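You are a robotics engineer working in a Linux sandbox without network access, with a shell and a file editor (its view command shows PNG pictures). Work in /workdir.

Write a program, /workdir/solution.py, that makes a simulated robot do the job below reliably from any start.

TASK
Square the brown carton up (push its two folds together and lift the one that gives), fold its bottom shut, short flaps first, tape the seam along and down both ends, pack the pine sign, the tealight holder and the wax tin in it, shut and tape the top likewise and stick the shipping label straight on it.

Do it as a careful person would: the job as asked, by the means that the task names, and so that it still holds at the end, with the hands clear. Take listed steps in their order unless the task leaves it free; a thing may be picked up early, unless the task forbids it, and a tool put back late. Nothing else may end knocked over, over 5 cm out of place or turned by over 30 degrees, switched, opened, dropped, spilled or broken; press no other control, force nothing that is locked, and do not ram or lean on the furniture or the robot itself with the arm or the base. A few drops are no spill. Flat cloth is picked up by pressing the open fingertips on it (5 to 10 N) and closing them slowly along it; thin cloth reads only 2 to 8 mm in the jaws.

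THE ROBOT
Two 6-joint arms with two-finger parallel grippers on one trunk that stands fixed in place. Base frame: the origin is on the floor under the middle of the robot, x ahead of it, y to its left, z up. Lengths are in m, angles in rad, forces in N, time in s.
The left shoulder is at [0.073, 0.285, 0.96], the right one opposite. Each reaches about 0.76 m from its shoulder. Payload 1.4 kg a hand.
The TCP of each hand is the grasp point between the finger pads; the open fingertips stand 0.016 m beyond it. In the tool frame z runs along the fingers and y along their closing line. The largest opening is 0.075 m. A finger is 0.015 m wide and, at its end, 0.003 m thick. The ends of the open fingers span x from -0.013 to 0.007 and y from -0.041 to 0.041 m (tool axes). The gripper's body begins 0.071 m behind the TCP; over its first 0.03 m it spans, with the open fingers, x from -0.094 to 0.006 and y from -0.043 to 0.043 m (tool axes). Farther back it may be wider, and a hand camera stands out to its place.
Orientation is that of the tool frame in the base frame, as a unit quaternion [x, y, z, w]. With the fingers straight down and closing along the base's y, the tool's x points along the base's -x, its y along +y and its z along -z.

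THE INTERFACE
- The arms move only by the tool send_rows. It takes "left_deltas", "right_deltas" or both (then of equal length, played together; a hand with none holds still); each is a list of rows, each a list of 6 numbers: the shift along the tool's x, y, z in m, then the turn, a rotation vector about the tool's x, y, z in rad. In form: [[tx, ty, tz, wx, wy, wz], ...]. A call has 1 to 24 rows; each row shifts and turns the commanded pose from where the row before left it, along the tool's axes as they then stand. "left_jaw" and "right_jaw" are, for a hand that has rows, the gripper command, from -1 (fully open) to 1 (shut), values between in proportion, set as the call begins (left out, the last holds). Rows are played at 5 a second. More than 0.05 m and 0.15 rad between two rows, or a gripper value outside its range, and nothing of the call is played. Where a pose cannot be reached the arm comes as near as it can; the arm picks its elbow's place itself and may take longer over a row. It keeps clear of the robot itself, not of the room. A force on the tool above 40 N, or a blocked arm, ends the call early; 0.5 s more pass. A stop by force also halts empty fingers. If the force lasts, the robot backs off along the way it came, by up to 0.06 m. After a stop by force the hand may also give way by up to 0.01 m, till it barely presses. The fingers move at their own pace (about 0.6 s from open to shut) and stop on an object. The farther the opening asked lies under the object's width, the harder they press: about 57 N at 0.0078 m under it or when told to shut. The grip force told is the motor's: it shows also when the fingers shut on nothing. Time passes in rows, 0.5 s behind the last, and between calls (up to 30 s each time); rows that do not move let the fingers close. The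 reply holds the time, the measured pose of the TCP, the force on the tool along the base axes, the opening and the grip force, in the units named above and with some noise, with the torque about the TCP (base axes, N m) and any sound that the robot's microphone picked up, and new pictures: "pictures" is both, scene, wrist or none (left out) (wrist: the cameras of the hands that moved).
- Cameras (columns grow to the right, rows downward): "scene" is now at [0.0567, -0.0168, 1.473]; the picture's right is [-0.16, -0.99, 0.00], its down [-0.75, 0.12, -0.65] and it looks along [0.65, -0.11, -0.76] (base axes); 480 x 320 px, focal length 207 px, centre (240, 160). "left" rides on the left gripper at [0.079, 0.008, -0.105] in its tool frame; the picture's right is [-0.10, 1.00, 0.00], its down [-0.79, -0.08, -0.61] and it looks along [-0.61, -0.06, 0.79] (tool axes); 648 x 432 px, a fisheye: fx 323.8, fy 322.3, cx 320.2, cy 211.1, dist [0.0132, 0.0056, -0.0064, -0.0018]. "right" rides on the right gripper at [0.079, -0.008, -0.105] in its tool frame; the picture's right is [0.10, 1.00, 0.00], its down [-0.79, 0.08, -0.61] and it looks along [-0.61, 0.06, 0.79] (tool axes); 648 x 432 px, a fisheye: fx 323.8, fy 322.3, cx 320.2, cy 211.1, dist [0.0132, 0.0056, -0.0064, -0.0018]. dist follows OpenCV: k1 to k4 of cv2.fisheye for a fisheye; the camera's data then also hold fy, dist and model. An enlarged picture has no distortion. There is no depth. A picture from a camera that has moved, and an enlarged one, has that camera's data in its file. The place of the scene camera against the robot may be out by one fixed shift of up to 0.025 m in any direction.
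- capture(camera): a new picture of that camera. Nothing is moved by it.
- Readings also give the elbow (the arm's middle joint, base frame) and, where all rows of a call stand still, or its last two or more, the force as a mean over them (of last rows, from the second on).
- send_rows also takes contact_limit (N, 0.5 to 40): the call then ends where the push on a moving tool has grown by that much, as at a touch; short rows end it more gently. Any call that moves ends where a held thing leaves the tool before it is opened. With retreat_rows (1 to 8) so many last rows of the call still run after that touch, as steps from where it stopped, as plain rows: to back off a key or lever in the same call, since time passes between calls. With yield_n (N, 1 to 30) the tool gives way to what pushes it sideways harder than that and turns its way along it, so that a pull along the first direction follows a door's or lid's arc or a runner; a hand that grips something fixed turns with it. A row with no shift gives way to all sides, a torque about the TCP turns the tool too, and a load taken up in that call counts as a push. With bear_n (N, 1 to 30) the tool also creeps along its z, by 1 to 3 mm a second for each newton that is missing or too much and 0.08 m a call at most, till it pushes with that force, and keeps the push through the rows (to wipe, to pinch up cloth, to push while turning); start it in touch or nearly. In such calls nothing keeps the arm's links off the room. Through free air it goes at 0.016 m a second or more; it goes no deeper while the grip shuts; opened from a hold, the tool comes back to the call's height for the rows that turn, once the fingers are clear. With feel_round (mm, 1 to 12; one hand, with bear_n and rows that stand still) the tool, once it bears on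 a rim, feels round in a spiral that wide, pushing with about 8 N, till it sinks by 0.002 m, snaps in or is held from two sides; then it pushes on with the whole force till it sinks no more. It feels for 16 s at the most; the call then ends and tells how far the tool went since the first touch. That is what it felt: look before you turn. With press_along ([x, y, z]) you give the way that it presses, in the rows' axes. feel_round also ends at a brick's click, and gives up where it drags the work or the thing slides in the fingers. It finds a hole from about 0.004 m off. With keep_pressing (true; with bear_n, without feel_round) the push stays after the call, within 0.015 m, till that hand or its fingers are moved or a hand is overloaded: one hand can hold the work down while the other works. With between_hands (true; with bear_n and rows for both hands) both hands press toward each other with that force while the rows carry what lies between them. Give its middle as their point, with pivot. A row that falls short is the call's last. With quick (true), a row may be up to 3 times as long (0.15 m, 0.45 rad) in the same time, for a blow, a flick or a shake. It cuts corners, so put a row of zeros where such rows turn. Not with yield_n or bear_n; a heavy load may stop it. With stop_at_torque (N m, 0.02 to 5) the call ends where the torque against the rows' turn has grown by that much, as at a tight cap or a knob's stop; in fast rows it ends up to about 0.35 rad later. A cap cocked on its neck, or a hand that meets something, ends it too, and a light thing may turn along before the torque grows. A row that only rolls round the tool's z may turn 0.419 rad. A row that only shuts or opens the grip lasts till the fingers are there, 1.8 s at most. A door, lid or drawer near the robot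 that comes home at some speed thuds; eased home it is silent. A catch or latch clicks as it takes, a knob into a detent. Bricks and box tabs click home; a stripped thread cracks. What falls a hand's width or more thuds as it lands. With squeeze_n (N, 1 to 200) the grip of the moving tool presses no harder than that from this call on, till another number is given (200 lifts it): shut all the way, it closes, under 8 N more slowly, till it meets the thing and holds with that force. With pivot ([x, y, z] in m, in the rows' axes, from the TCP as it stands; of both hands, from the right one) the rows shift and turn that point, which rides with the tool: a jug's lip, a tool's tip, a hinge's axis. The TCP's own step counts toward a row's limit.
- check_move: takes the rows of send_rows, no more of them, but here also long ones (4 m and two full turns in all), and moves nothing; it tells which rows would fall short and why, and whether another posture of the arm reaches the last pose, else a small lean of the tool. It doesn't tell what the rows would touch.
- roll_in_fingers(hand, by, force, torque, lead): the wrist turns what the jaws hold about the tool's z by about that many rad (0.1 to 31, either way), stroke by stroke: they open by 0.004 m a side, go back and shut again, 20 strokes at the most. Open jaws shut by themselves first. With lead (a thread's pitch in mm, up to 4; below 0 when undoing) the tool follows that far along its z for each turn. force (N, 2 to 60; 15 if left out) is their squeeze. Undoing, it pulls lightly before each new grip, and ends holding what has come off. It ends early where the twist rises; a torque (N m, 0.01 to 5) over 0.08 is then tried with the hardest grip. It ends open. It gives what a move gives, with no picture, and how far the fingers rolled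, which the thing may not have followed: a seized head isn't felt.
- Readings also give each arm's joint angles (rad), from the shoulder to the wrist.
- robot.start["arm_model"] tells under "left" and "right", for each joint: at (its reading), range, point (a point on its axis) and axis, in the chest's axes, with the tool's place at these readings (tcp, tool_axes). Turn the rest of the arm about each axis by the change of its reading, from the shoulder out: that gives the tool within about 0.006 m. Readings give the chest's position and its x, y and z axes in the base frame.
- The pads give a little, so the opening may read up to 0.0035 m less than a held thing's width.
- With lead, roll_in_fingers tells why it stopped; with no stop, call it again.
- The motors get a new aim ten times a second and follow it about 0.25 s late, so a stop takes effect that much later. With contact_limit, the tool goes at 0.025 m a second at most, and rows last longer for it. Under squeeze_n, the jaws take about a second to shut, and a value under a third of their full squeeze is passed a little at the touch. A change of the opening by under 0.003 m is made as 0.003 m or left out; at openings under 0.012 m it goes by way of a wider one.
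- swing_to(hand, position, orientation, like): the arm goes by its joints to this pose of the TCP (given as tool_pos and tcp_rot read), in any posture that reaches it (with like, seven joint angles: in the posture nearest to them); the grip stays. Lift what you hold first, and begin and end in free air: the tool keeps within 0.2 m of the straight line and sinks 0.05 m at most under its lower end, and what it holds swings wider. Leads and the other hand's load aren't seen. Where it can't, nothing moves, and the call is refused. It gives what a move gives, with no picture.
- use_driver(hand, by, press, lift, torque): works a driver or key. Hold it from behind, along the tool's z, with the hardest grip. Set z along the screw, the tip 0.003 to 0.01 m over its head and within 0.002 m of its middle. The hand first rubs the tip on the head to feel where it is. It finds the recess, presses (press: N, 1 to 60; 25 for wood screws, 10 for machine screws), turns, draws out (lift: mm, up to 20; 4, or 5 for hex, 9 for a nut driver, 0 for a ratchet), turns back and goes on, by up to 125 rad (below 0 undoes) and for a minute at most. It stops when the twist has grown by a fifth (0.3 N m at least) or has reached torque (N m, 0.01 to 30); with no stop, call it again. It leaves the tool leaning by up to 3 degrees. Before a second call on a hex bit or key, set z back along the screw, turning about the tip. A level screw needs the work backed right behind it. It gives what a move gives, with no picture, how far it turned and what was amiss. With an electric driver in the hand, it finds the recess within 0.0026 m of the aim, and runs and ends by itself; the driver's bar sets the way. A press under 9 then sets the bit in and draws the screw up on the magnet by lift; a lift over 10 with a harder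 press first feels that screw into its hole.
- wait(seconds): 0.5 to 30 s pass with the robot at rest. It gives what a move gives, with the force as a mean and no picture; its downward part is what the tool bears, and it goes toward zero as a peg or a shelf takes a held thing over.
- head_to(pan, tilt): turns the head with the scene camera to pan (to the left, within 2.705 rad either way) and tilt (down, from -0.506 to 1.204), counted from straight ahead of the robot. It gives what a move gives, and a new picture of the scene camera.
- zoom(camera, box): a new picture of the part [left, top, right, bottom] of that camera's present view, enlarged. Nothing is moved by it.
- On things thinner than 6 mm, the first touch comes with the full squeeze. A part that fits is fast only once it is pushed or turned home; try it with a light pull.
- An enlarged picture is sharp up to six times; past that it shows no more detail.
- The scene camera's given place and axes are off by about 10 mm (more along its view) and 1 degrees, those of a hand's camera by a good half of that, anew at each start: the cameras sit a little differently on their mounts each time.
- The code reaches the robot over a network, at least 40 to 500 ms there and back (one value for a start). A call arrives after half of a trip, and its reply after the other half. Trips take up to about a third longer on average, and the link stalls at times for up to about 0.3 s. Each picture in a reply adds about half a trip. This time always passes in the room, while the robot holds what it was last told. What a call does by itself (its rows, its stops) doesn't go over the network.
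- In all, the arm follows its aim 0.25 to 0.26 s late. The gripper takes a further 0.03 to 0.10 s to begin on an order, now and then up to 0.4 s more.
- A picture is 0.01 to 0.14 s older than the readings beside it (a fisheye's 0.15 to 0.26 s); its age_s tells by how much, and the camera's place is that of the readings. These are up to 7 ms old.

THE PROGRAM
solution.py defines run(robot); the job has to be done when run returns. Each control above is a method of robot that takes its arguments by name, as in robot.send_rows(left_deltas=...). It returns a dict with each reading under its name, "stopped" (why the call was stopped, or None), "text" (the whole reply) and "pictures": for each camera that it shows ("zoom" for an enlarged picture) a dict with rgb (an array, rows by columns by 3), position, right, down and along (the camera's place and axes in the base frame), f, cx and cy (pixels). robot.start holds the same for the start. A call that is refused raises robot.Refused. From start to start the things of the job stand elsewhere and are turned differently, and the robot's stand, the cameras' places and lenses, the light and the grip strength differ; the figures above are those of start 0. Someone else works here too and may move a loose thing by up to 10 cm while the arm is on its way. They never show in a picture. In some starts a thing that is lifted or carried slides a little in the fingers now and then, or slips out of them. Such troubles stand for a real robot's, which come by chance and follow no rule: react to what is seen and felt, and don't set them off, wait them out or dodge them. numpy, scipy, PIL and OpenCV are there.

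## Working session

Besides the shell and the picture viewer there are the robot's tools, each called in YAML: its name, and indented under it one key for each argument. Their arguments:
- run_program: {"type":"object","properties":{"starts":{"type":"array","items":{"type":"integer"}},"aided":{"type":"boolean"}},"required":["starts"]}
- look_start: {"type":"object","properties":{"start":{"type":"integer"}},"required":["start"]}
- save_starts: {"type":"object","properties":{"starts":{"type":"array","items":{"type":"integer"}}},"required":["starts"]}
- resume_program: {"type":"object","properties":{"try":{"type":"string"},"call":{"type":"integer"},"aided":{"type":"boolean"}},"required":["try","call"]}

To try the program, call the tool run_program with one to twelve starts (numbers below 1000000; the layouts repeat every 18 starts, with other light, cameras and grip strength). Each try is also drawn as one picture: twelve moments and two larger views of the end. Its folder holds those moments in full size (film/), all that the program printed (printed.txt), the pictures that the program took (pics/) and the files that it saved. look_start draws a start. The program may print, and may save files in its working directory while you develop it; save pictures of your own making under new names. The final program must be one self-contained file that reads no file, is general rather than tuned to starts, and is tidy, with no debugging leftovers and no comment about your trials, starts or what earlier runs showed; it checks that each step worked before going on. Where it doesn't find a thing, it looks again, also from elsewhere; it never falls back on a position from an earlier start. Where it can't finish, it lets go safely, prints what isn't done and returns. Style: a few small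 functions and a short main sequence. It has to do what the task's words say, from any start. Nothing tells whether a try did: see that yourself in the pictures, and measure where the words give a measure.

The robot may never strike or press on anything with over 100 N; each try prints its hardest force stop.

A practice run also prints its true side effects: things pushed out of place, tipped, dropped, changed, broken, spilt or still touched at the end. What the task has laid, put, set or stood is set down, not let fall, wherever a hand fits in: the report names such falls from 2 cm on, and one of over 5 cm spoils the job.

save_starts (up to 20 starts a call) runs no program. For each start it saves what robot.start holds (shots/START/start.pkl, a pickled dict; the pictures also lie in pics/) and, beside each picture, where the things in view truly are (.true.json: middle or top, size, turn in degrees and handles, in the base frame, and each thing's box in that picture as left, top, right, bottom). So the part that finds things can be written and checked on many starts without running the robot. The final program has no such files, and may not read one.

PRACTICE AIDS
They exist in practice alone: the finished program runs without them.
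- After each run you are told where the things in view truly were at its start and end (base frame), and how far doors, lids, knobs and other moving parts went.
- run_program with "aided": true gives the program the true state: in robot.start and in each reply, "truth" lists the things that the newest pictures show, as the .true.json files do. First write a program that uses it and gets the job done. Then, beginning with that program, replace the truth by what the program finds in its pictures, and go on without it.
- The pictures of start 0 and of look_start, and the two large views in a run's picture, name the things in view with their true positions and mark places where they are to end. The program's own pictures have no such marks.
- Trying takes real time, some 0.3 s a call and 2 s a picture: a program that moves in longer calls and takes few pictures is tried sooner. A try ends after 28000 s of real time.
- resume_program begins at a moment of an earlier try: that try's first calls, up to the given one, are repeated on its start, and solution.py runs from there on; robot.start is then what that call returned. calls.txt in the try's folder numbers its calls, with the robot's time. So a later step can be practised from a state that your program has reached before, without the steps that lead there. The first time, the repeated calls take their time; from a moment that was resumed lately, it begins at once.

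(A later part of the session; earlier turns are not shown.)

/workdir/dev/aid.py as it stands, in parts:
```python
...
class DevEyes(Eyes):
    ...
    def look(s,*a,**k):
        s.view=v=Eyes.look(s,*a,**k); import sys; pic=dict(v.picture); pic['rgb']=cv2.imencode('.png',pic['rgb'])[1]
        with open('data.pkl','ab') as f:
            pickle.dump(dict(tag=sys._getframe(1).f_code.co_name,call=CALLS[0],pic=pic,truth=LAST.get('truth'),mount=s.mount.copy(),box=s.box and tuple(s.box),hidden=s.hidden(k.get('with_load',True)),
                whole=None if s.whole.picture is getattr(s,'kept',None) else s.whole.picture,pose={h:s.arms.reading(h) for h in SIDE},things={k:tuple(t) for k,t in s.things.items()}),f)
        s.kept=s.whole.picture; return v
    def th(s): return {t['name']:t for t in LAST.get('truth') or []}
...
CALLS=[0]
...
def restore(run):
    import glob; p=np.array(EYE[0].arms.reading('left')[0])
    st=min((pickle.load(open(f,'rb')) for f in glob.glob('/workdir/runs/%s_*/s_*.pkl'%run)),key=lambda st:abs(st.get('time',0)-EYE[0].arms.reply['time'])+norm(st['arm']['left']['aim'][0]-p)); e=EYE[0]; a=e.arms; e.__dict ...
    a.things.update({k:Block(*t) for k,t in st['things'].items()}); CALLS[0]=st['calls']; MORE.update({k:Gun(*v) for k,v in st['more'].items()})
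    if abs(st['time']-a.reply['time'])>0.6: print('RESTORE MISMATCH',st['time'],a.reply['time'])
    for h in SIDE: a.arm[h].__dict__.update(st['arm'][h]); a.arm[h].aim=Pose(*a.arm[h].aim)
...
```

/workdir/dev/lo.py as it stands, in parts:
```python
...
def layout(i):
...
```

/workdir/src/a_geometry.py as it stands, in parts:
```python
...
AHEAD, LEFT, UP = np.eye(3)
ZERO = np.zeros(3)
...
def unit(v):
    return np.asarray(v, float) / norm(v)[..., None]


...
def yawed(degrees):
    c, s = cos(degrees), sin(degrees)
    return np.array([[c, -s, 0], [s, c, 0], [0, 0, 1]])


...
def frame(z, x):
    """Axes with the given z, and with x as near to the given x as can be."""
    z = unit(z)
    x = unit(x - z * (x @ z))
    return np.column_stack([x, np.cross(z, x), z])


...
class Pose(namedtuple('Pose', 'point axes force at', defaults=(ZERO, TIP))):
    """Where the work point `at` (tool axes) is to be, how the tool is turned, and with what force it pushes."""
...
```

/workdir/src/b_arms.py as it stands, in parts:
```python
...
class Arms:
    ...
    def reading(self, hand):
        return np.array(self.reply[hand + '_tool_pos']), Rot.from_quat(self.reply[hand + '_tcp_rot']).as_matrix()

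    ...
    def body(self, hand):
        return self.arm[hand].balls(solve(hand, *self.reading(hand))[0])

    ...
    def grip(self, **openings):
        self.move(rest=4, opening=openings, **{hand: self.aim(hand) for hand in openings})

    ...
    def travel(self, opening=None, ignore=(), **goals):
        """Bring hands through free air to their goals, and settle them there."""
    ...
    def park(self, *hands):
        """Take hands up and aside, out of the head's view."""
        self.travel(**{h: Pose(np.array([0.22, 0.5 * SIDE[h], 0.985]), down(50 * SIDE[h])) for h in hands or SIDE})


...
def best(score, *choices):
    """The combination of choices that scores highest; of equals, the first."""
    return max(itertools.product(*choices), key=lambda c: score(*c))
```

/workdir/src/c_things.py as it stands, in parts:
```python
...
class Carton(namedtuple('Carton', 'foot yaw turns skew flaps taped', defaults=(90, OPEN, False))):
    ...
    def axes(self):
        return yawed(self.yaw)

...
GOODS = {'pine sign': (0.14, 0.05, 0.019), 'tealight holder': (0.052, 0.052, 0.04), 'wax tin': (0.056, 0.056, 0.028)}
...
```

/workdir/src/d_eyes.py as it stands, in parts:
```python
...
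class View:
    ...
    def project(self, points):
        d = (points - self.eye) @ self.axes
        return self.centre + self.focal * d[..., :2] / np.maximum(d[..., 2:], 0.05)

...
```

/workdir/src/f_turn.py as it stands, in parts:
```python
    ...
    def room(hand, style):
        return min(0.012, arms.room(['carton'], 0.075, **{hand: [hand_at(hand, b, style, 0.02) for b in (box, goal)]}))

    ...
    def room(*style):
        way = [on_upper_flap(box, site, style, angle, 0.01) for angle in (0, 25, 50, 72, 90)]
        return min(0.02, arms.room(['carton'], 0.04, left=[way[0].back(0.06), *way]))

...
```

```bash
cd /workdir && cat src/h_tape.py dev/aid.py dev/m1.py dev/m3.py dev/b.sh
```

```text
# ---------------------------------------------------------------- the tape gun

CARRY_HOLD = handle_hold(1, 75, 0.215)
WORK_HOLD = handle_hold(-1, 75, 0.195)


def pick_gun(arms, eyes, hold):
    arms.arm['left'].take()
    gun = approach(arms, eyes.gun, lambda gun: dict(left=hold.pose(gun).back(0.07)), opening=0.06)
    arms.move(step=0.015, rest=1, left=hold.pose(gun))
    arms.grip(left=0)
    expect(0.012 < arms.gap('left') < 0.035, 'the handle is not between the fingers')
    arms.arm['left'].take(*hold.load())
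    arms.things.pop('gun')
    arms.move(step=0.012, left=hold.pose(gun).moved(0.03 * UP))
    return gun


def put_gun(arms, eyes, hold, gun):
    arms.travel(left=hold.pose(gun).moved(0.03 * UP))
    arms.move(step=0.006, rest=1, left=hold.pose(gun).moved(-0.004 * UP))
    arms.arm['left'].take()
    arms.move(left=hold.pose(gun))
    arms.grip(left=0.06)
    arms.move(step=0.02, left=hold.pose(gun).back(0.08))
    eyes.foresee_gun(gun)


def gun_stand(arms):
    """Where the gun waits between jobs: across the free end of its board, so that both holds reach it."""
    board, feeder = arms.things['black board'], arms.things['feeder']

    def lying(yaw, ahead, aside):
        return lying_gun([*(board.middle + board.axes @ [ahead, aside, 0])[:2], yaw])

    def room(*place):
        gun = lying(*place)
        poses = [hold.pose(gun).back(by) for hold in (CARRY_HOLD, WORK_HOLD) for by in (0, 0.08)]
        body = gun.roller + GUN_BALLS[:, :3] @ gun.axes.T
        return min(0.022, arms.room(['gun', 'black board'], 0.06, left=poses), (feeder.gap(body) - GUN_BALLS[:, 3]).min() - 0.004)

    return lying(*best(room, (-80, -90, -70, -100), (-0.085, -0.065, -0.045), (0.09, 0.065, 0.04, 0.01)))


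def roller_at(box, hold, along, height, lean, push=0.0, press=0.0):
    """The gun upright in the seam's plane, its handle leaning toward the left end."""
    nose, way = -cos(lean) * UP - sin(lean) * box.along, cos(lean) * box.along - sin(lean) * UP
    gun = Gun(box.top + along * box.along + height * UP, np.column_stack([nose, -way, np.cross(way, nose)]))
    return hold.pose(gun, push * box.along - press * UP)


def sight_gun(arms, eyes, hold):
    """Measure how the gun really sits in the hand."""
    tcp, axes = arms.reading('left')
    gun = eyes.held_gun(hold.gun(tcp, axes))
    hold = Hold(axes.T @ (gun.roller - tcp), axes.T @ gun.axes)
    arms.arm['left'].take(*hold.load())
    return hold


def tack(arms, box, hold):
    """A short strip across the middle of the seam keeps the flaps shut while the right hand makes way."""
    arms.move(step=0.012, rest=2, left=roller_at(box, hold, 0, 0.028, 25))
    arms.trim('left')
    arms.move(step=0.005, rest=1, left=[roller_at(box, hold, 0, 0.008, 25), roller_at(box, hold, 0, ROLLER, 25, 0, 6)])
    arms.move(step=0.01, rest=1, left=roller_at(box, hold, 0.06, ROLLER, 25, 0, 6))
    arms.move(step=0.012, left=[roller_at(box, hold, s, z, 25) for s, z in ((0.06, ROLLER), (0.06, 0.08), (0.08, 0.12))])


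def steady(box, force=0.0, height=0.0, across=0.055):
    """The right fingertips on the shut flaps, the hand leaning out of the gun's way."""
    outward = box.axes @ [sin(40), -cos(40), 0]
    axes = frame(-sin(55) * outward - cos(55) * UP, UP)
    return Pose(box.top - 0.04 * box.along + across * box.across + height * UP, axes, -force * UP, np.array([-0.011, 0, 0.015]))


def run_strip(arms, box, hold):
    """One strip up the right end, along the seam and down the left end, cut off on the blade."""
    end, tail = HALF_LENGTH + CARD + ROLLER, 0.055

    def roll(*places, step=0.006, rest=1, trim=()):
        arms.move(step=step, rest=rest, left=[roller_at(box, hold, *place) for place in places])
        arms.trim('left', box.across, *trim)

    def take_hold(push):
        roll((-end - 0.012, -tail, 6), (-end, -tail + 0.004, 6))
        roll((-end, -tail + 0.005, 6, push), rest=2)
        roll((-end, -0.022, 6, 5))
        if 'rip' not in arms.heard:
            roll((-end - 0.012, -0.025, 6))
        return 'rip' in arms.heard

    roll((-end - 0.025, 0.05, 8), (-end - 0.025, -tail, 6), step=0.025, trim=(UP, box.along))
    arms.heard.clear()
    expect(any(take_hold(push) for push in (6, 7.5, 9)), 'the tape does not take hold')
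    roll((-end, -0.002, 7, 5), trim=[UP])
    roll((-end, 0.004, 8, 3), (-end + 0.002, ROLLER, 10, 1), trim=[UP])
    roll((-end + 0.012, ROLLER + 0.003, 14), (-end + 0.024, ROLLER + 0.002, 18), trim=[box.along])
    arms.arm['left'].bias = arms.arm['left'].bias * [1, 1, 0]
    for along, lean in ((-0.085, 20), (-0.03, 31), (0.03, 42), (0.085, 50)):
        roll((along, ROLLER, lean, 0, 7), step=0.01, trim=[box.along])
    arms.move(step=0.015, right=[steady(box, *how) for how in ((0,), (0, 0.012), (0, 0.012, 0.004), (0, 0, 0.004), (14, 0, 0.004))])
    roll((end - 0.02, ROLLER, 54, 0, 5), (end - 0.012, ROLLER, 58), trim=[box.along])
    roll((end - 0.002, ROLLER / 2, 61), (end, -0.008, 63), trim=[UP])
    roll((end, -0.01, 63, -5), (end, -0.03, 63, -6), trim=[UP])
    roll((end, -tail, 63, -6), trim=[UP])
    roll((end, -tail, 28, -4), step=0.008)
    roll((0.16, -0.03, 25), (0.17, 0.06, 20), step=0.012)
    expect('snap' in arms.heard, 'the tape is not cut')


def tape_seam(arms, eyes, stand):
    pick_gun(arms, eyes, WORK_HOLD)
    arms.move(left=arms.aim('left').moved(0.08 * UP))
    box = eyes.carton()
    arms.travel(left=roller_at(box, WORK_HOLD, 0.03, 0.05, 25))
    hold = sight_gun(arms, eyes, WORK_HOLD)
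    tack(arms, box, hold)
    arms.withdraw('right')
    box = eyes.carton()
    expect(min(box.flaps[:2]) > 80, 'the tack does not hold')
    arms.travel(right=steady(box, 0, 0.03), opening=0)
    arms.move(step=0.008, rest=1, right=[steady(box), steady(box, 14)])
    arms.move(rest=2, left=roller_at(box, hold, -0.06, 0.05, 15))
    hold = sight_gun(arms, eyes, hold)
    run_strip(arms, box, hold)
    arms.withdraw('right')
    put_gun(arms, eyes, hold, stand)
    eyes.foresee(flaps=SHUT, taped=True)


# ======== development only: truth-backed eyes, logging ========
import pickle, os
np.set_printoptions(precision=3, suppress=True, linewidth=160)
def carton_fit(th):
    def model(x):
        K=Rot.from_rotvec(x[3:6]).as_matrix(); H,L,W=K.T; a=x[6]; d=-np.cos(a)*L+np.sin(a)*W; n=np.sin(a)*L+np.cos(a)*W; o=x[:3]
        side={'front':(o-0.075*d-0.00175*W,L,0.051),'back':(o+0.075*d+0.00175*W,-L,0.051),'left':(o+0.105*L+0.00175*n,d,0.047),'right':(o-0.105*L-0.00175*n,-d,0.047)}
        r=[]
        for k,(p,ax,h) in side.items():
            t=th.get('brown carton %s wall'%k)
            if t: r+=[*(p-t['centre']),*(0.1*(H+t['axis'])),0.1*(a-np.radians(180-t['now'] if k=='back' else t['now']))]
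            for e,sg in (('bottom',1),('top',-1)):
                t=th.get('brown carton %s %s flap'%(k,e))
                if t: r+=[*(p-sg*h*H-t['pivot']),*(0.1*(sg*ax-t['axis']))]
        return r+[1e-5*(a-np.pi/2)]*7
    top=None
    for b in (0,1.57,-1.57,3.0):
        s=least_squares(model,[0.4,0,0.82,0,b,0,1.4])
        if top is None or s.cost<top.cost: top=s
        if top.cost<2e-5: break
    x=top.x
    return x[:3],Rot.from_rotvec(x[3:6]).as_matrix(),np.degrees(x[6])
def true_carton(th,old):
    o,K,a=carton_fit(th); yaw=yaw_of(K[:,1])-90; H=yawed(yaw).T@K[:,0]
    pitch=np.degrees(np.arctan2(-H[2],H[0])); turns=int(round(pitch/90))%4
    foot=on_table(o+(0.075*cos(a)*K[:,1] if turns==0 else 0))
    names={1:('front bottom','back bottom','left bottom','right bottom'),3:('back top','front top','left top','right top')}.get(turns)
    flaps=tuple(th.get('brown carton %s flap'%n,{'now':old.flaps[i]})['now'] for i,n in enumerate(names)) if names else (0,0,0,0)
    box=Carton(foot,yaw,turns,a,flaps)
    return box,(wrap(pitch,90),np.degrees(np.arcsin(K[2,1])),o[2]-box.middle[2])
def true_gun(t,G0):
    c=np.array(t['centre']); d=np.array(t['handles'][0])-c
    def f(w):
        G=Rot.from_rotvec(w).as_matrix()@G0; n=G[:,0]
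        return [*((G@[-0.0935,-0.017,0]-d)/0.0005),(np.degrees(np.arccos(np.clip(G[2,2],-1,1)))-t['tilt'])/0.3,*(0.02*w),wrap(yaw_of(n)-t['yaw'])/0.5]
    G=yawed(t['yaw']) if t['tilt']<3 else Rot.from_rotvec(least_squares(f,np.zeros(3)).x).as_matrix()@G0
    return Gun(c+G@[0.1415,-0.0505,0],G)
def true_block(t):
    lo,hi=t['foot_top_z']; return Block(np.array([*t['centre'][:2],(lo+hi)/2]),yawed(t['yaw']),np.array([*t['size'][:2],hi-lo])/2)
LAST={}
def overlay(v,name,*shapes):
    im=(v.picture['rgb']*(0.65+0.35*v.open)[...,None]).astype(np.uint8)
    for s in shapes:
        for u in v.project(Sketch(s,v.eye,0.005).points): cv2.circle(im,tuple(int(k) for k in np.round(u)),0,(0,255,255),-1)
    cv2.putText(im,'%d %s'%(CALLS[0],name),(4,14),0,0.5,(255,255,0),1); cv2.imwrite('o_%04d.jpg'%CALLS[0],im[...,::-1])
def show_box(b): return '%d (%.3f %.3f) y%.0f a%.0f%s'%(b.turns,*b.foot[:2],b.yaw,b.skew,np.round(b.flaps).astype(int) if b.turns%2 else '')
class DevEyes(Eyes):
    said=None
    def look(s,*a,**k):
        s.view=v=Eyes.look(s,*a,**k); import sys; pic=dict(v.picture); pic['rgb']=cv2.imencode('.png',pic['rgb'])[1]
        with open('data.pkl','ab') as f:
            pickle.dump(dict(tag=sys._getframe(1).f_code.co_name,call=CALLS[0],pic=pic,truth=LAST.get('truth'),mount=s.mount.copy(),box=s.box and tuple(s.box),hidden=s.hidden(k.get('with_load',True)),
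                whole=None if s.whole.picture is getattr(s,'kept',None) else s.whole.picture,pose={h:s.arms.reading(h) for h in SIDE},things={k:tuple(t) for k,t in s.things.items()}),f)
        s.kept=s.whole.picture; return v
    def th(s): return {t['name']:t for t in LAST.get('truth') or []}
    def shows_carton(s,view,box):
        ok=Eyes.shows_carton(s,view,box); q=view.quality((box.faces(),NOTHING),'card'); overlay(view,show_box(box)+' q%.2f %.2f %.2f'%q,(box.faces(),NOTHING)); text='BOX '+show_box(box); th=s.th()
        if sum('wall' in n or 'flap' in n for n in th)>=4:
            t,off=true_carton(th,box); e=1000*(box.foot-t.foot)[:2]
            if t.turns!=box.turns or np.abs(e).max()>6 or abs(t.yaw-box.yaw)>2.5 or abs(t.skew-box.skew)>2.5 or np.abs(np.subtract(t.flaps,box.flaps)).max()>6: text+=' TRUE '+show_box(t)
            if max(abs(off[0]),abs(off[1]))>2.5: text+=' OFF %.0f %.0f'%off[:2]
        else: text+=' ?'
        if not ok or q[1]<0.13: text+=' Q %.2f %.2f %.2f'%q
        if not ok or s.said is None or s.said.turns!=box.turns or norm(s.said.foot-box.foot)>0.004 or np.abs(carton_numbers(s.said)-carton_numbers(box)).max()>2.5 or 'TRUE' in text: log(s.arms,text)
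        s.said=box; return ok
    def fingertip_offset(s):
        o=Eyes.fingertip_offset(s); overlay(s.view,'tips'); log(s.arms,'tips %s'%np.round(1000*o[:2])); return o
    def gun(s):
        try: g=Eyes.gun(s)
        except Trouble: overlay(s.view,'no gun'); raise
        overlay(s.view,'gun q%.2f %.2f %.2f'%s.view.quality(gun_shape(g),'red'),gun_shape(g)); t=s.th().get('red tape gun')
        if t and norm(g.roller-true_gun(t,g.axes).roller)>0.007: log(s.arms,'gun err %s tilt %s'%(np.round(1000*(g.roller-true_gun(t,g.axes).roller)),t['tilt']))
        return g
    def held_gun(s,guess):
        try: g=Eyes.held_gun(s,guess)
        except Trouble: overlay(s.view,'no held gun',gun_shape(guess)); raise
        overlay(s.view,'held q%.2f %.2f %.2f'%s.view.quality(gun_shape(g),'red'),gun_shape(g)); t=s.th().get('red tape gun')
        log(s.arms,'held gun off %s %s true %s'%(np.round(1000*(g.roller-guess.roller)),np.degrees(Rot.from_matrix(g.axes@guess.axes.T).as_rotvec()).round(),np.round(1000*(true_gun(t,g.axes).roller-guess.roller)) if t else '?'))
        return g
def log(arms,text): print('%4.0f #%d %s'%(arms.reply['time'],CALLS[0],text))
CALLS=[0]
class Counted:
    def __init__(s,r): s._r=r; s.start=r.start; s.Refused=r.Refused
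    def __getattr__(s,n):
        def call(**k):
            CALLS[0]+=1; r=getattr(s._r,n)(**k); LAST['truth']=r.get('truth')
            extra=[l for l in r.get('text','').split('\n') if l and not l.startswith(('time','left','right','chest','head','stops so far','stopped in','picture','zoom','truth'))]
            extra+=[l.replace('out of reach, approached as far as the arm can:','') for l in r.get('text','').split('\n') if 'out of reach' in l]
            if extra and n=='send_rows': print('     #%d'%CALLS[0],' | '.join(extra)[:150])
            return r
        return call
def traced(name):
    f=globals()[name]
    def g(arms,*a,**k):
        log(arms,'> '+name); save(); return f(arms,*a,**k)
    g.__name__=name; globals()[name]=g
for n in 'lay_out loosen push_folds press_over slide stand_up lay_down ease_short_flaps fold_short_flaps fold_long_flaps tow pick_gun put_gun tape_seam tack run_strip'.split(): traced(n)
CROP=np.s_[80:293,160:480]; ONLY=None; TRACE=set(); SHOW='wrist'; FORCES=False; SPLIT=0; LOCAL=False
def fmt(v): return '('+' '.join('%d'%round(k) for k in v)+')'
_move=Arms.move
def move(s,*a,**k):
    import sys; fr=sys._getframe(1); name=fr.f_code.co_name
    n=min([len(k[h]) if isinstance(k[h],list) else 1 for h in SIDE if h in k])
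    if name in TRACE and SPLIT and n>SPLIT:
        for i in range(0,n,SPLIT): traced_move(s,name,*a,**{**k,'rest':k.get('rest',0) if i+SPLIT>=n else 0,**{h:k[h][i:i+SPLIT] for h in SIDE if h in k}})
    else: traced_move(s,name,*a,**k)
def traced_move(s,name,*a,**k):
    _move(s,*a,**k)
    if name in TRACE:
        hands=[h for h in SIDE if h in k]; text=' '.join('%s%s%s'%(h[0].upper(),fmt(1000*s.lag(h)),'F'+fmt(s.reply[h+'_force']) if FORCES else '') for h in hands); th={}
        for h in ([h for h in hands if ONLY in (None,h)] if SHOW=='wrist' else ['zoom'] if SHOW=='zoom' else []):
            if h=='zoom': v=EYE[0].look(np.mean([s.aim(h).point for h in hands],0),0.16); im=v.picture['rgb'].copy()
            else: r=s.robot.capture(camera=h); im=cv2.resize(r['pictures'][h]['rgb'][CROP],(480,320),interpolation=cv2.INTER_CUBIC); im=(255*(im/255)**0.7).astype(np.uint8)
            th.update({t['name']:t for t in LAST['truth'] or []})
            cv2.putText(im,'%d %s %s'%(CALLS[0],name,h),(4,14),0,0.5,(255,255,0),1); cv2.imwrite('o_%04d.jpg'%CALLS[0],im[...,::-1])
        if sum('wall' in n or 'flap' in n for n in th)>=2:
            t,off=true_carton(th,EYE[0].box); text+=' T '+show_box(t)+(' OFF %.0f %.0f %.3f'%off if max(abs(off[0]),abs(off[1]),500*abs(off[2]))>2.5 else '')
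            if LOCAL:
                o,K,_=carton_fit(th); text+=' in '+' '.join(fmt(1000*K.T@(s.where(h)-o))+fmt(100*K.T@s.reading(h)[1][:,2]) for h in hands)
            elif t.turns==0: text+=''.join(' %s%.0f'%(''.join(w[0] for w in n.split()[2:4]),v['now']) for n,v in th.items() if 'flap' in n and abs(v['now'])>1)
        if 'red tape gun' in th and len(s.arm['left'].held):
            b=EYE[0].box; g0=MORE.get('hold',WORK_HOLD).gun(*s.reading('left')); g=true_gun(th['red tape gun'],g0.axes)
            text+=' G%s rot%s apart %.0f'%(fmt(1000*(g.roller-b.top)@b.axes),fmt(np.degrees(Rot.from_matrix(g.axes@g0.axes.T).as_rotvec())@b.axes),1000*apart(s.body('left'),s.body('right')))
        log(s,' .%s %s'%(name[:5],text))
Arms.move=move; EYE=[]
_route=Arms.route
def route(s,hand,goal,other,ignore):
    q=_route(s,hand,goal,other,ignore); b=s.arm[hand].balls(q); g=np.minimum(s.clearance(b,ignore),apart(b,other))
    if g.min()<min(0.012,g[0]-0.004,g[-1]-0.004): print('     #%d ROUTE'%CALLS[0],hand,np.round(1000*g[::2]).astype(int))
    return q
Arms.route=route
_row=Arm.row
def row(s,aim):
    q,m=joints(s.name,[aim])
    if m[0]<-0.03 and CALLS[0]!=getattr(s,'warned',None): s.warned=CALLS[0]; print('     #%d REACH'%CALLS[0],s.name,aim.point,q[0].round(1),m.round(2))
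    return _row(s,aim)
Arm.row=row

def save(name=None):
    e=EYE[0]; a=e.arms
    st=dict(e={k:(tuple(v) if isinstance(v,tuple) else v) for k,v in e.__dict__.items() if k in('mount','box','site','table_edge','lying_gun','may_have_turns')},whole=e.whole.picture,
        things={k:tuple(t) for k,t in a.things.items()},arm={h:{k:(tuple(v) if k=='aim' else v) for k,v in a.arm[h].__dict__.items()} for h in SIDE},calls=CALLS[0],time=a.reply['time'],
        more={k:tuple(v) for k,v in MORE.items()})
    pickle.dump(st,open('s_%d.pkl'%CALLS[0],'wb'))
    if name: log(a,'saved '+name)
MORE={}
def restore(run):
    import glob; p=np.array(EYE[0].arms.reading('left')[0])
    st=min((pickle.load(open(f,'rb')) for f in glob.glob('/workdir/runs/%s_*/s_*.pkl'%run)),key=lambda st:abs(st.get('time',0)-EYE[0].arms.reply['time'])+norm(st['arm']['left']['aim'][0]-p)); e=EYE[0]; a=e.arms; e.__dict__.update(st['e']); e.box=Carton(*e.box); e.lying_gun=Gun(*e.lying_gun); e.whole=View(st['whole'],e.mount)
    a.things.update({k:Block(*t) for k,t in st['things'].items()}); CALLS[0]=st['calls']; MORE.update({k:Gun(*v) for k,v in st['more'].items()})
    if abs(st['time']-a.reply['time'])>0.6: print('RESTORE MISMATCH',st['time'],a.reply['time'])
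    for h in SIDE: a.arm[h].__dict__.update(st['arm'][h]); a.arm[h].aim=Pose(*a.arm[h].aim)
def run(robot):
    import traceback
    robot=Counted(robot); arms=Arms(robot)
    EYE.append(EYES(robot,arms))
    try: main(arms,EYE[0])
    except Trouble as e: log(arms,'TROUBLE %s'%e)
    except Exception: print(traceback.format_exc()[-700:])
    robot.head_to(pan=2.5,tilt=-0.4)
EYES=DevEyes

def peek(arms,hand,eye,target,name='peek'):
    """wrist camera at eye looking at target"""
    c=np.array([0.079,0,-0.105]); v=unit(np.array([-0.61,0,0.79])); C=frame(v,np.array([0.79,0,0.61])); best_=None
    for spin in range(0,360,20):
        R=frame(target-eye,UP+0.01*AHEAD)@yawed(spin)@C.T; p=Pose(eye,R,ZERO,c); r=arms.room(opening=0,**{hand:[p]})
        if best_ is None or r>best_[0]: best_=r,p
    if best_[0]<0: print('peek no room',best_[0]); return
    arms.travel(opening=0,**{hand:best_[1]}); im=arms.robot.capture(camera=hand)['pictures'][hand]['rgb']; im=cv2.resize(im[56:376,84:564],(480,320)); im=(255*(im/255)**0.7).astype(np.uint8)
    cv2.putText(im,'%d %s %s'%(CALLS[0],name,hand),(4,14),0,0.5,(255,255,0),1); cv2.imwrite('o_%04d.jpg'%CALLS[0],im[...,::-1])
def ends(arms,eyes):
    b=eyes.box
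    for h in SIDE: peek(arms,h,b.top+SIDE[h]*0.29*b.along+0.07*UP-0.03*b.across,b.top+SIDE[h]*0.105*b.along-0.03*UP)
    arms.park()
TRACE={'loosen'}; SHOW='zoom'; FORCES=False
def main(arms,eyes):
    arms.park(); eyes.survey(); eyes.site=choose_site(arms,eyes.box); MORE['home']=eyes.gun(); MORE['stand']=stand=gun_stand(arms)
    print('site',eyes.site[:2],'stand',stand.roller[:2],round(yaw_of(stand.axes[:,0])),'edge %.3f'%eyes.table_edge,'flat',flat_place(arms,eyes,eyes.box).foot[:2])
    pick_gun(arms,eyes,CARRY_HOLD); put_gun(arms,eyes,CARRY_HOLD,stand); arms.park('left'); eyes.gun(); save('a')
    square_up(arms,eyes); save('b')
    turn_to(arms,eyes,BOTTOM_UP); save('c')
TRACE={'lay_down'}; SHOW='zoom'; FORCES=False; SPLIT=1
def main(arms,eyes):
    restore('110'); eyes.foresee(flaps=SHUT,taped=True)
    turn_to(arms,eyes,UPRIGHT); save('f')
cd /workdir; cat src/[a-c]*.py $(ls src/d_*.py 2>/dev/null) src/[e-y]*.py dev/aid.py dev/$1.py | sed 's/  # DEV /; /' > solution.py; python3 -m py_compile solution.py
```

```bash
cd /workdir && ls runs | tail -5 && ls runs/114_start4 | head -40 && cat dev/o.py dev/lo.py dev/off.py && cat dev/e30.py
```

```text
110_start4
111_start4
112_start4
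113_start4
114_start4
calls.txt
data.pkl
film
film.png
o_0292.jpg
o_0293.jpg
o_0294.jpg
o_0296.jpg
o_0301.jpg
o_0302.jpg
o_0303.jpg
o_0305.jpg
o_0307.jpg
o_0309.jpg
o_0311.jpg
o_0313.jpg
o_0315.jpg
o_0317.jpg
o_0319.jpg
o_0321.jpg
o_0323.jpg
o_0325.jpg
o_0327.jpg
o_0328.jpg
o_0329.jpg
o_0330.jpg
o_0332.jpg
o_0341.jpg
pics
printed.txt
s_292.pkl
s_301.pkl
s_328.pkl
s_341.pkl
solution.py
import sys,glob,cv2,numpy as np,os
# o.py run-prefix|last start lo hi [cols scale]
a=sys.argv[1:]; runs=sorted(glob.glob('/workdir/runs/*_start%s'%a[0]),key=lambda r:int(os.path.basename(r).split('_')[0])); r=runs[-1]
fs=[f for f in sorted(glob.glob(r+'/o_*.jpg')) if int(a[1])<=int(f[-8:-4])<=int(a[2])]; cols=int(a[3]) if len(a)>3 else 4; sc=float(a[4]) if len(a)>4 else 0.75
ims=[cv2.resize(cv2.imread(f),None,fx=sc,fy=sc,interpolation=cv2.INTER_AREA) for f in fs]; ims+=[ims[0]*0]*(-len(ims)%cols)
cv2.imwrite('/workdir/pics/a.png',np.vstack([np.hstack(ims[i:i+cols]) for i in range(0,len(ims),cols)])); print(r,len(fs))
exec(open('/workdir/dev/off.py').read())
import json,types
def layout(i):
    st=pickle.load(open(f'/workdir/shots/{i}/start.pkl','rb')); arms=Arms(types.SimpleNamespace(start=st)); e=Eyes(None,arms)
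    try:
        d=pickle.load(open(f'/workdir/dev/lay{i}.pkl','rb'))
    except FileNotFoundError:
        th={}
        for c in ('scene','left','right'):
            for t in json.load(open(f'/workdir/shots/{i}/pics/000_{c}.true.json'))['things']: th.setdefault(t['name'],t)
        v=View(st['pictures']['scene'],np.zeros(6),None,e.hidden()); t=th['brown carton inside']; yaw=t['yaw']+90; c=on_table(np.array(t['top'])+0.045*yawed(yaw)[:,0]); box=Carton(c,yaw,0,2)
        T=arms.things
        def seen(name,size,col,near,swing,add):
            if name in th: return {'centre':th[name]['centre'],'yaw':th[name]['yaw']}
            x=fit(v,slab(size,TABLE),col,[*v.peak(col,BOARD,0.22,near,(0.28,0.32))[:2],0],0.08,swing); print('(seen',name,x.round(2),')'); return {'centre':x,'yaw':x[2]-add}
        b=seen('black work board',BLACK_BOARD,'black',(0.5,0.38),30,90); r=seen('red work board',RED_BOARD,'maroon',(0.45,-0.4),90,0)
        T['black board']=board=standing([*b['centre'][:2],b['yaw']+90],BLACK_BOARD,TABLE); T['red board']=standing([*r['centre'][:2],r['yaw']],RED_BOARD,TABLE)
        T['feeder']=Block(board.middle + board.axes @ [0.083, 0.072, 0.045], board.axes, np.array([0.069, 0.06, 0.0375]))
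        T['leaflet']=leaflet(fit(v, leaflet_shape, 'grey', [box.middle[0] + 0.2, box.middle[1], 0], 0.13, 5))
        stand=gun_stand(arms); T['gun']=stand.block()
        d=dict(things={k:tuple(t) for k,t in T.items()},edge=table_edge(v,box.middle),box=tuple(box),stand=tuple(stand),th=th); pickle.dump(d,open(f'/workdir/dev/lay{i}.pkl','wb'))
    arms.things.update({k:Block(*t) for k,t in d['things'].items()}); e.table_edge=d['edge']; e.box=Carton(*d['box']); e.site=choose_site(arms,e.box); e.stand=Gun(*d['stand']); e.th=d['th']
    return arms,e
def why(arms,hand,poses,ignore=('carton',),opening=0):
    q,m=joints(hand,poses); b=balls(hand,q,opening,arms.arm[hand].held); lim=np.minimum(q-LOW,HIGH-q).min(0)
    out={'J%d'%(lim.argmin()+1):lim.min()/6,'reach':m.min()/6+1e-6,'table':(b[...,2]-TABLE-b[...,3]).min(),'plate':(PLATE.gap(b[...,:3])-b[...,3]).min(),'self':apart(b[...,:2,:],b[...,11:,:]).min()}
    out.update({n:(t.gap(b[...,:3])-b[...,3]).min() for n,t in arms.things.items() if n not in ignore}); k=min(out,key=out.get); return '%s %.0f'%(k[:5],1000*out[k])
# offline helpers: exec(open('dev/off.py').read())
import glob,pickle,sys
exec(''.join(open(f).read() for f in sorted(glob.glob('/workdir/src/[a-y]*.py'))+['/workdir/dev/aid.py']).replace('  # DEV ','; '))
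def records(run):
    f=open(glob.glob('/workdir/runs/%s*/data.pkl'%run)[0],'rb'); whole=None
    while True:
        try: d=pickle.load(f)
        except EOFError: return
        if d['whole'] is not None: whole=View(d['whole'],d['mount'])
        whole.remount(d['mount']); d['pic']['rgb']=cv2.imdecode(d['pic']['rgb'],1); d['w']=whole
        d['view']=lambda d=d:View(d['pic'],d['mount'],d['w'],d['hidden']); d['th']={t['name']:t for t in d['truth'] or []}
        yield d
def drawn(v,text,*shapes):
    im=(v.picture['rgb']*(0.65+0.35*v.open)[...,None]).astype(np.uint8)
    for s in shapes:
        for u in v.project(Sketch(s,v.eye,0.005).points): cv2.circle(im,tuple(int(k) for k in np.round(u)),0,(0,255,255),-1)
    cv2.putText(im,text,(4,14),0,0.5,(255,255,0),1); return im[...,::-1]
def sheet(ims,cols=3,sc=1.0):
    ims=[cv2.resize(i,None,fx=sc,fy=sc,interpolation=cv2.INTER_AREA) for i in ims]; ims+=[ims[0]*0]*(-len(ims)%cols)
    cv2.imwrite('/workdir/pics/a.png',np.vstack([np.hstack(ims[i:i+cols]) for i in range(0,len(ims),cols)]))
def run(robot):
    g=Rig(robot)
    g.travel(left=([0.22,0.5,1.0],rot(UP,50)@DOWN),right=([0.22,-0.5,1.0],rot(UP,-50)@DOWN))
    pic=robot.head_to(pan=0,tilt=1.0)['pictures']['scene']
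    def look(tag,pt=None):
        r=zoom(robot,'scene',pic,g.end('left') if pt is None else pt,40)
        print(tag,g.end('left').round(3),g.last['left_finger_gap'],[(t['centre'],t['yaw'],t['tilt'],t['foot_top_z']) for t in r['truth'] if 'shipping' in t['name']])
    def hand(P,az,p):
        u=heading(az); z=np.cos(np.radians(p))*u-np.sin(np.radians(p))*UP
        return tip(P,frame(z,np.cross(u,UP)))
    P=np.array([0.460,0.407,0.831])
    p,R=hand(P,0,42)
    g.travel(left=(p-0.05*R[:,2]+0.02*UP,R),jaw=0.1); g.go(left=(p-0.03*R[:,2],R),rest=1); g.trim('left')
    g.go(left=(p,R),step=0.008,rest=2,pictures='wrist'); look('at')
    g.go(left=(p,R),jaw=1,rest=5,pictures='wrist'); look('shut')
    g.go(left=(p+[-0.02,0,0.04],R),step=0.008,rest=1); look('peel')
    g.go(left=(p+[-0.05,0,0.14],R),step=0.015,rest=1,pictures='wrist'); look('up')
    g.swing('right',*look_pose('right',np.array([0.27,-0.14,0.86]),np.array([0.43,0.0,0.78]),[0,0,-1]))
    z0=0.7505; F=np.array([0.43,-0.10,z0]); at=lambda a,p,L=0.1,z=0: hand(F+L*np.array([0,np.cos(np.radians(a)),np.sin(np.radians(a))])+z*UP,-90,p)
    g.travel(left=at(50,35,z=0.08)); g.go(left=at(50,35,z=0.02),rest=1); g.trim('left'); look('over',F); robot.capture(camera='right')
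    g.go(left=at(50,35,z=-0.002),step=0.006,rest=2); look('touch',F); robot.capture(camera='right')
    g.go(left=[at(35,35),at(20,35)],step=0.006,rest=2); look('20',F); robot.capture(camera='right')
    g.go(left=at(3,35),step=0.006,rest=2); look('3',F); robot.capture(camera='right')
    g.go(left=at(3,35),jaw=0.7,rest=3); look('open',F); robot.capture(camera='right')
    g.go(left=at(3,35,L=0.125,z=0.003),step=0.005,rest=2); look('out',F); robot.capture(camera='right')
    g.go(left=at(3,35,L=0.16,z=0.04),step=0.01,rest=2); look('away',F); robot.capture(camera='right')
```

View /workdir/start0/pics/000_scene.png

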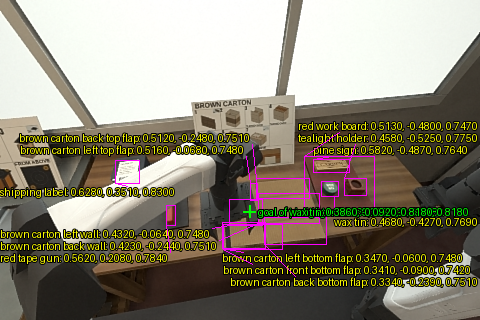

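View /workdir/runs/114_start4/film.png

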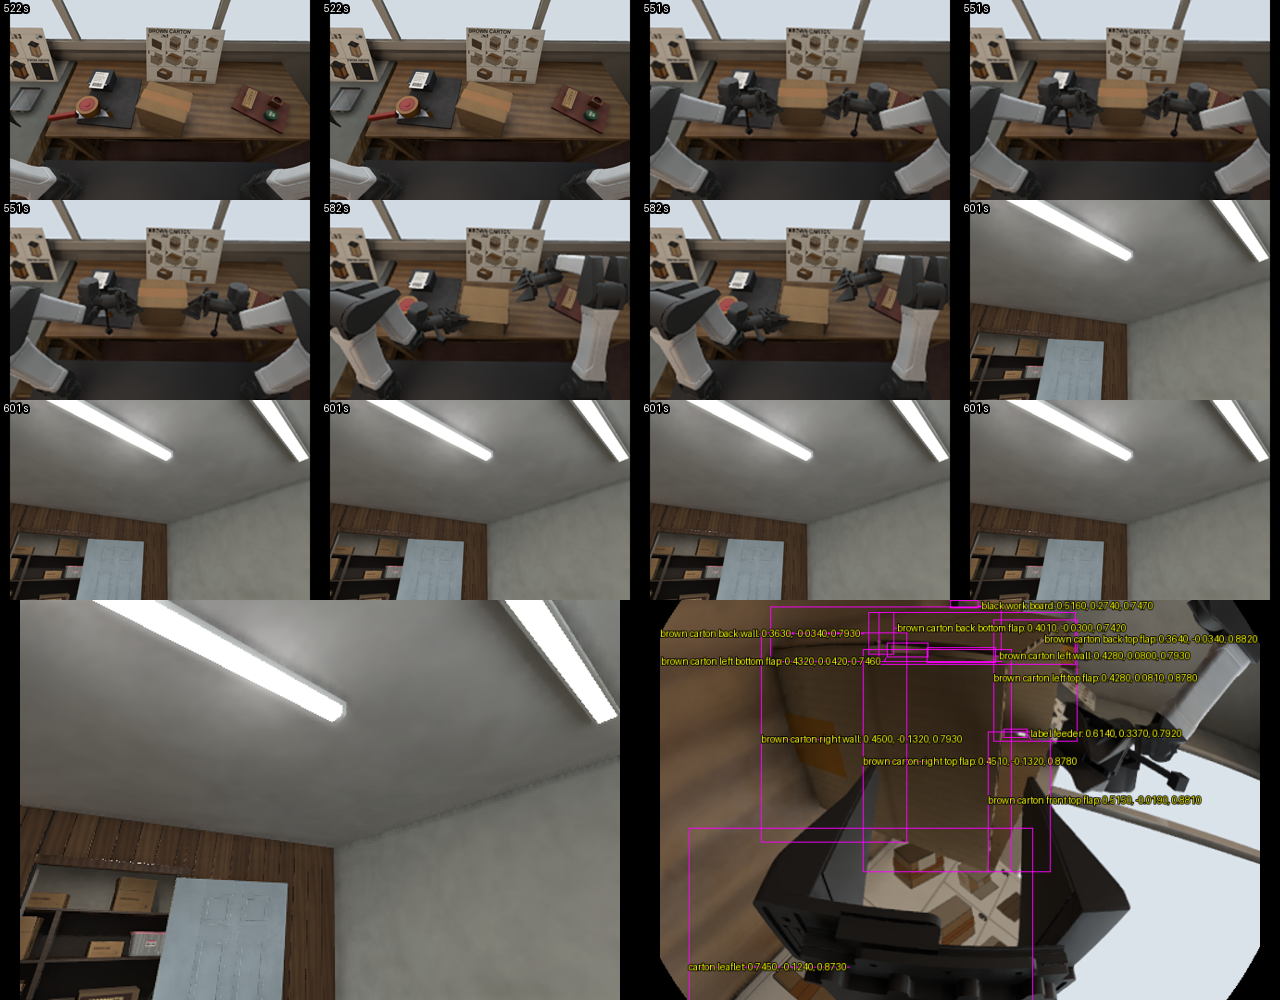

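```bash
cd /workdir && python3 - <<'E'
exec(open('dev/lo.py').read())
for i in range(18):
    a,e=layout(i); th=e.th
    print(i,'site',e.site[:2],' '.join('%s(%.2f %.2f y%.0f)'%(n[:4],*th[n]['centre'][:2],th[n]['yaw']) for n in GOODS if n in th), 'lab',np.round(th['shipping label']['centre'],3) if 'shipping label' in th else None, round(th['shipping label']['yaw']) if 'shipping label' in th else None)
a,e=layout(4)
for n in list(GOODS)+['shipping label']: print(e.th[n])
print([k for k in e.th])
E
```

```text
0 site [0.377 0.03 ] pine(0.58 -0.49 y-94) teal(0.46 -0.53 y-100) wax (0.47 -0.43 y-96) lab [0.628 0.351 0.83 ] -87
1 site [0.389 0.03 ] pine(0.59 -0.48 y-143) teal(0.48 -0.41 y-149) wax (0.56 -0.35 y-145) lab [0.505 0.407 0.83 ] -90
2 site [ 0.383 -0.02 ] pine(0.39 -0.50 y94) teal(0.51 -0.45 y88) wax (0.51 -0.54 y92) lab [0.559 0.344 0.83 ] -91
3 site [0.376 0.03 ] pine(0.53 -0.34 y-68) teal(0.43 -0.42 y-74) wax (0.40 -0.33 y-70) lab [0.569 0.495 0.83 ] -93
4 site [ 0.44 -0.01] pine(0.52 -0.49 y-33) teal(0.49 -0.62 y-39) wax (0.41 -0.56 y-35) lab [0.588 0.34  0.83 ] -95
5 site [0.378 0.03 ] pine(0.38 -0.39 y84) teal(0.50 -0.35 y78) wax (0.49 -0.45 y82) lab [0.57  0.445 0.83 ] -85
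6 site [0.4  0.03] pine(0.51 -0.52 y-168) teal(0.44 -0.41 y-174) wax (0.54 -0.40 y-170) lab [0.646 0.452 0.83 ] -87
7 site [ 0.406 -0.02 ] pine(0.49 -0.57 y175) teal(0.46 -0.44 y169) wax (0.56 -0.45 y173) lab [0.563 0.333 0.83 ] -93
8 site [0.38 0.03] pine(0.45 -0.31 y32) teal(0.55 -0.39 y26) wax (0.47 -0.44 y30) lab [0.481 0.473 0.83 ] -90
9 site [0.382 0.03 ] pine(0.41 -0.35 y16) teal(0.49 -0.46 y10) wax (0.39 -0.48 y14) lab [0.566 0.392 0.83 ] -89
10 site [0.375 0.03 ] pine(0.33 -0.37 y123) teal(0.40 -0.27 y117) wax (0.45 -0.35 y121) lab [0.493 0.548 0.83 ] -93
11 site [0.38 0.03] pine(0.49 -0.34 y-94) teal(0.36 -0.38 y-100) wax (0.37 -0.28 y-96) lab [0.54  0.426 0.83 ] -86
12 site [0.378 0.03 ] pine(0.43 -0.47 y84) teal(0.56 -0.44 y78) wax (0.55 -0.54 y82) lab [0.562 0.39  0.83 ] -100
13 site [ 0.396 -0.05 ] pine(0.57 -0.47 y-73) teal(0.47 -0.55 y-79) wax (0.44 -0.45 y-75) lab [0.629 0.382 0.83 ] -92
14 site [ 0.36 -0.  ] pine(0.27 -0.42 y57) teal(0.39 -0.45 y51) wax (0.34 -0.53 y55) lab [0.405 0.357 0.83 ] -90
15 site [ 0.38 -0.03] pine(0.35 -0.43 y2) teal(0.40 -0.55 y-4) wax (0.30 -0.55 y0) lab [0.419 0.342 0.83 ] -89
16 site [0.35 0.03] pine(0.40 -0.38 y99) teal(0.51 -0.32 y93) wax (0.53 -0.41 y97) lab [0.441 0.447 0.83 ] -85
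17 site [ 0.38 -0.  ] pine(0.49 -0.45 y-91) teal(0.37 -0.49 y-97) wax (0.38 -0.39 y-93) lab [0.464 0.365 0.83 ] -91
{'name': 'pine sign', 'centre': [0.517, -0.491, 0.764], 'size': [0.14, 0.05, 0.019], 'yaw': -33.0, 'tilt': 0, 'foot_top_z': [0.755, 0.774], 'box': [346, 172, 367, 208]}
{'name': 'tealight holder', 'centre': [0.49, -0.618, 0.775], 'size': [0.052, 0.052, 0.04], 'yaw': -39.0, 'tilt': 0, 'foot_top_z': [0.755, 0.795], 'box': [384, 179, 407, 202]}
{'name': 'wax tin', 'centre': [0.409, -0.562, 0.769], 'size': [0.056, 0.056, 0.028], 'yaw': -35.0, 'tilt': 0, 'foot_top_z': [0.755, 0.783], 'box': [382, 203, 403, 222]}
{'name': 'shipping label', 'centre': [0.588, 0.34, 0.83], 'size': [0.076, 0.114, 0.0], 'yaw': -95.0, 'tilt': 0, 'foot_top_z': [0.829, 0.831], 'box': [105, 170, 132, 182]}
['pine sign', 'brown carton inside', 'tealight holder', 'wax tin', 'shipping label', 'brown carton left bottom flap', 'brown carton front bottom flap', 'brown carton left wall', 'brown carton back bottom flap', 'red work board', 'brown carton right bottom flap', 'brown carton left top flap', 'brown carton back wall', 'red tape gun', 'black work board']
```

```bash
cd /workdir && cat > dev/m3.py <<'E'
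def main(arms,eyes):
    restore('114'); arms.park('left')
    for op in (0.05,0.075):
      for nm,ax in (('a',frame(unit(AHEAD*0.9+UP*0.55),UP)),('b',frame(unit(AHEAD*0.9+UP*0.55),-UP))):
        p=Pose(np.array([0.45,-0.25,1.12]),ax,ZERO,ZERO)
        print(arms.room(right=[p]))
        if arms.room(right=[p])<0: continue
        arms.travel(right=p,opening=op); arms.grip(right=op); tcp,R=arms.reading('right')
        v=eyes.look(tcp-0.06*R[:,2],0.09); im=(255*(v.picture['rgb']/255)**0.6).astype(np.uint8).copy()
        for b in arms.body('right')[11:]:
            u=v.project(b[:3]); cv2.circle(im,tuple(int(k) for k in u),int(v.focal*b[3]/((b[:3]-v.eye)@v.axes[:,2])),(255,255,0),1)
        cv2.imwrite('o_%04d.jpg'%CALLS[0],im[...,::-1])
E
sh dev/b.sh m3
```

```text
(no output)
```

resume_program:
  try: "114_start4"
  call: 341
  aided: true

```text
start 4: the program ran to its end; ended at 605 s after 2 calls; force stops 0; side effects: none; picture: runs/115_start4/film.png
truly, at the start (base frame, m): pine sign middle [0.517, -0.491, 0.764], turned -33.0 degrees; brown carton inside top [0.453, -0.12, 0.818], turned -94.0 degrees; tealight holder middle [0.49, -0.618, 0.775], turned -39.0 degrees; wax tin middle [0.409, -0.562, 0.769], turned -35.0 degrees; shipping label middle [0.588, 0.34, 0.83], turned -95.0 degrees; brown carton left bottom flap middle [0.415, -0.087, 0.748], turned to 0.0 degrees (shut 90.0, open 0.0); brown carton front bottom flap middle [0.409, -0.117, 0.742], turned to 0.0 degrees (shut 90.0, open 0.0); brown carton left wall middle [0.499, -0.093, 0.748], turned to 2.0 degrees (shut 90.0, open 0.0); brown carton back bottom flap middle [0.399, -0.266, 0.751], turned to 0.0 degrees (shut 90.0, open 0.0); red work board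 middle [0.477, -0.548, 0.747], turned -35.0 degrees; brown carton right bottom flap middle [0.4, -0.297, 0.744], turned to -0.0 degrees (shut 90.0, open 0.0); brown carton left top flap middle [0.584, -0.099, 0.748], turned to 0.0 degrees (shut 90.0, open 0.0); brown carton back wall middle [0.487, -0.272, 0.751], turned to 178.0 degrees (shut 90.0, open 0.0); red tape gun middle [0.504, 0.207, 0.784], turned -5.0 degrees; black work board middle [0.516, 0.274, 0.747], turned -95.0 degrees
truly, at the end (base frame, m): brown carton middle [0.516, -0.019, 0.792], turned -84.0 degrees; shipping label middle [0.588, 0.34, 0.83], turned -95.0 degrees; brown carton right top flap middle [0.451, -0.132, 0.878], turned to -0.0 degrees (shut 90.0, open 0.0); brown carton right wall middle [0.45, -0.132, 0.793], turned to 90.3 degrees (shut 90.0, open 0.0); brown carton back top flap middle [0.364, -0.034, 0.882], turned to 1.1 degrees (shut 90.0, open 0.0); brown carton front top flap middle [0.515, -0.019, 0.881], turned to 1.0 degrees (shut 90.0, open 0.0); brown carton right bottom flap middle [0.447, -0.094, 0.746], turned to 89.9 degrees (shut 90.0, open 0.0); brown carton back wall middle [0.363, -0.034, 0.793], turned to 89.7 degrees (shut 90.0, open 0.0); brown carton back bottom flap middle [0.401, -0.03, 0.742], turned to 89.8 degrees (shut 90.0, open 0.0); brown carton front bottom flap middle [0.478, -0.023, 0.742], turned to 90.2 degrees (shut 90.0, open 0.0); brown carton left top flap middle [0.428, 0.081, 0.878], turned to -1.2 degrees (shut 90.0, open 0.0); brown carton left bottom flap middle [0.432, 0.042, 0.746], turned to 89.9 degrees (shut 90.0, open 0.0); brown carton left wall middle [0.428, 0.08, 0.793], turned to 90.3 degrees (shut 90.0, open 0.0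); carton leaflet middle [0.745, -0.124, 0.873], turned -92.0 degrees; red tape gun middle [0.424, 0.407, 0.784], turned -77.0 degrees; black work board middle [0.516, 0.274, 0.747], turned -95.0 degrees
truly, parts that move: brown carton left bottom flap turns from 90 (shut) to 0 (open) degrees: 0 at the start, 0 to 92.4 on the way, 89.9 at the end; brown carton front bottom flap turns from 90 (shut) to 0 (open) degrees: 0 at the start, 0 to 90.3 on the way, 90.2 at the end; brown carton left wall turns from 90 (shut) to 0 (open) degrees: 2 at the start, 2 to 90.3 on the way, 90.3 at the end; brown carton back bottom flap turns from 90 (shut) to 0 (open) degrees: 0 at the start, 0 to 90.2 on the way, 89.8 at the end; brown carton right bottom flap turns from 90 (shut) to 0 (open) degrees: -0 at the start, -0 to 93.3 on the way, 89.9 at the end; brown carton left top flap turns from 90 (shut) to 0 (open) degrees: 0 at the start, -2.6 to 1.5 on the way, -1.2 at the end; brown carton back wall turns from 90 (shut) to 0 (open) degrees: 178 at the start, 89.7 to 178 on the way, 89.7 at the end; brown carton right wall turns from 90 (shut) to 0 (open) degrees: 90.3 at the start, 90.3 to 90.3 on the way, 90.3 at the end
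-0.1644540824814443
-0.021352288820270033
-0.1644540824814443
-0.021352288820270033
```

```bash
cd /workdir && cat > dev/m3.py <<'E'
def main(arms,eyes):
    restore('114'); arms.park('left')
    P=np.array([0.38,-0.1,1.05]); view=unit(P-eyes.whole.eye)
    def pose(a,sg): 
        z=unit(np.cross(view,np.cross(yawed(a)[:,0],view))); return Pose(P,frame(z,sg*view),ZERO,ZERO)
    a,sg=best(lambda a,sg:arms.room(opening=0.075,right=[pose(a,sg)]),range(0,100,10),(1,-1)); p=pose(a,sg); print(a,sg,arms.room(right=[p]))
    for op in (0,0.05,0.075):
        arms.travel(right=p,opening=op); arms.grip(right=op); tcp,R=arms.reading('right')
        v=eyes.look(tcp-0.05*R[:,2],0.09); im=(255*(v.picture['rgb']/255)**0.6).astype(np.uint8).copy()
        for b in arms.body('right')[11:]:
            u=v.project(b[:3]); cv2.circle(im,tuple(int(k) for k in u),int(v.focal*b[3]/((b[:3]-v.eye)@v.axes[:,2])),(255,255,0),1)
        cv2.imwrite('o_%04d.jpg'%CALLS[0],im[...,::-1])
E
sh dev/b.sh m3
```

```text
(no output)
```

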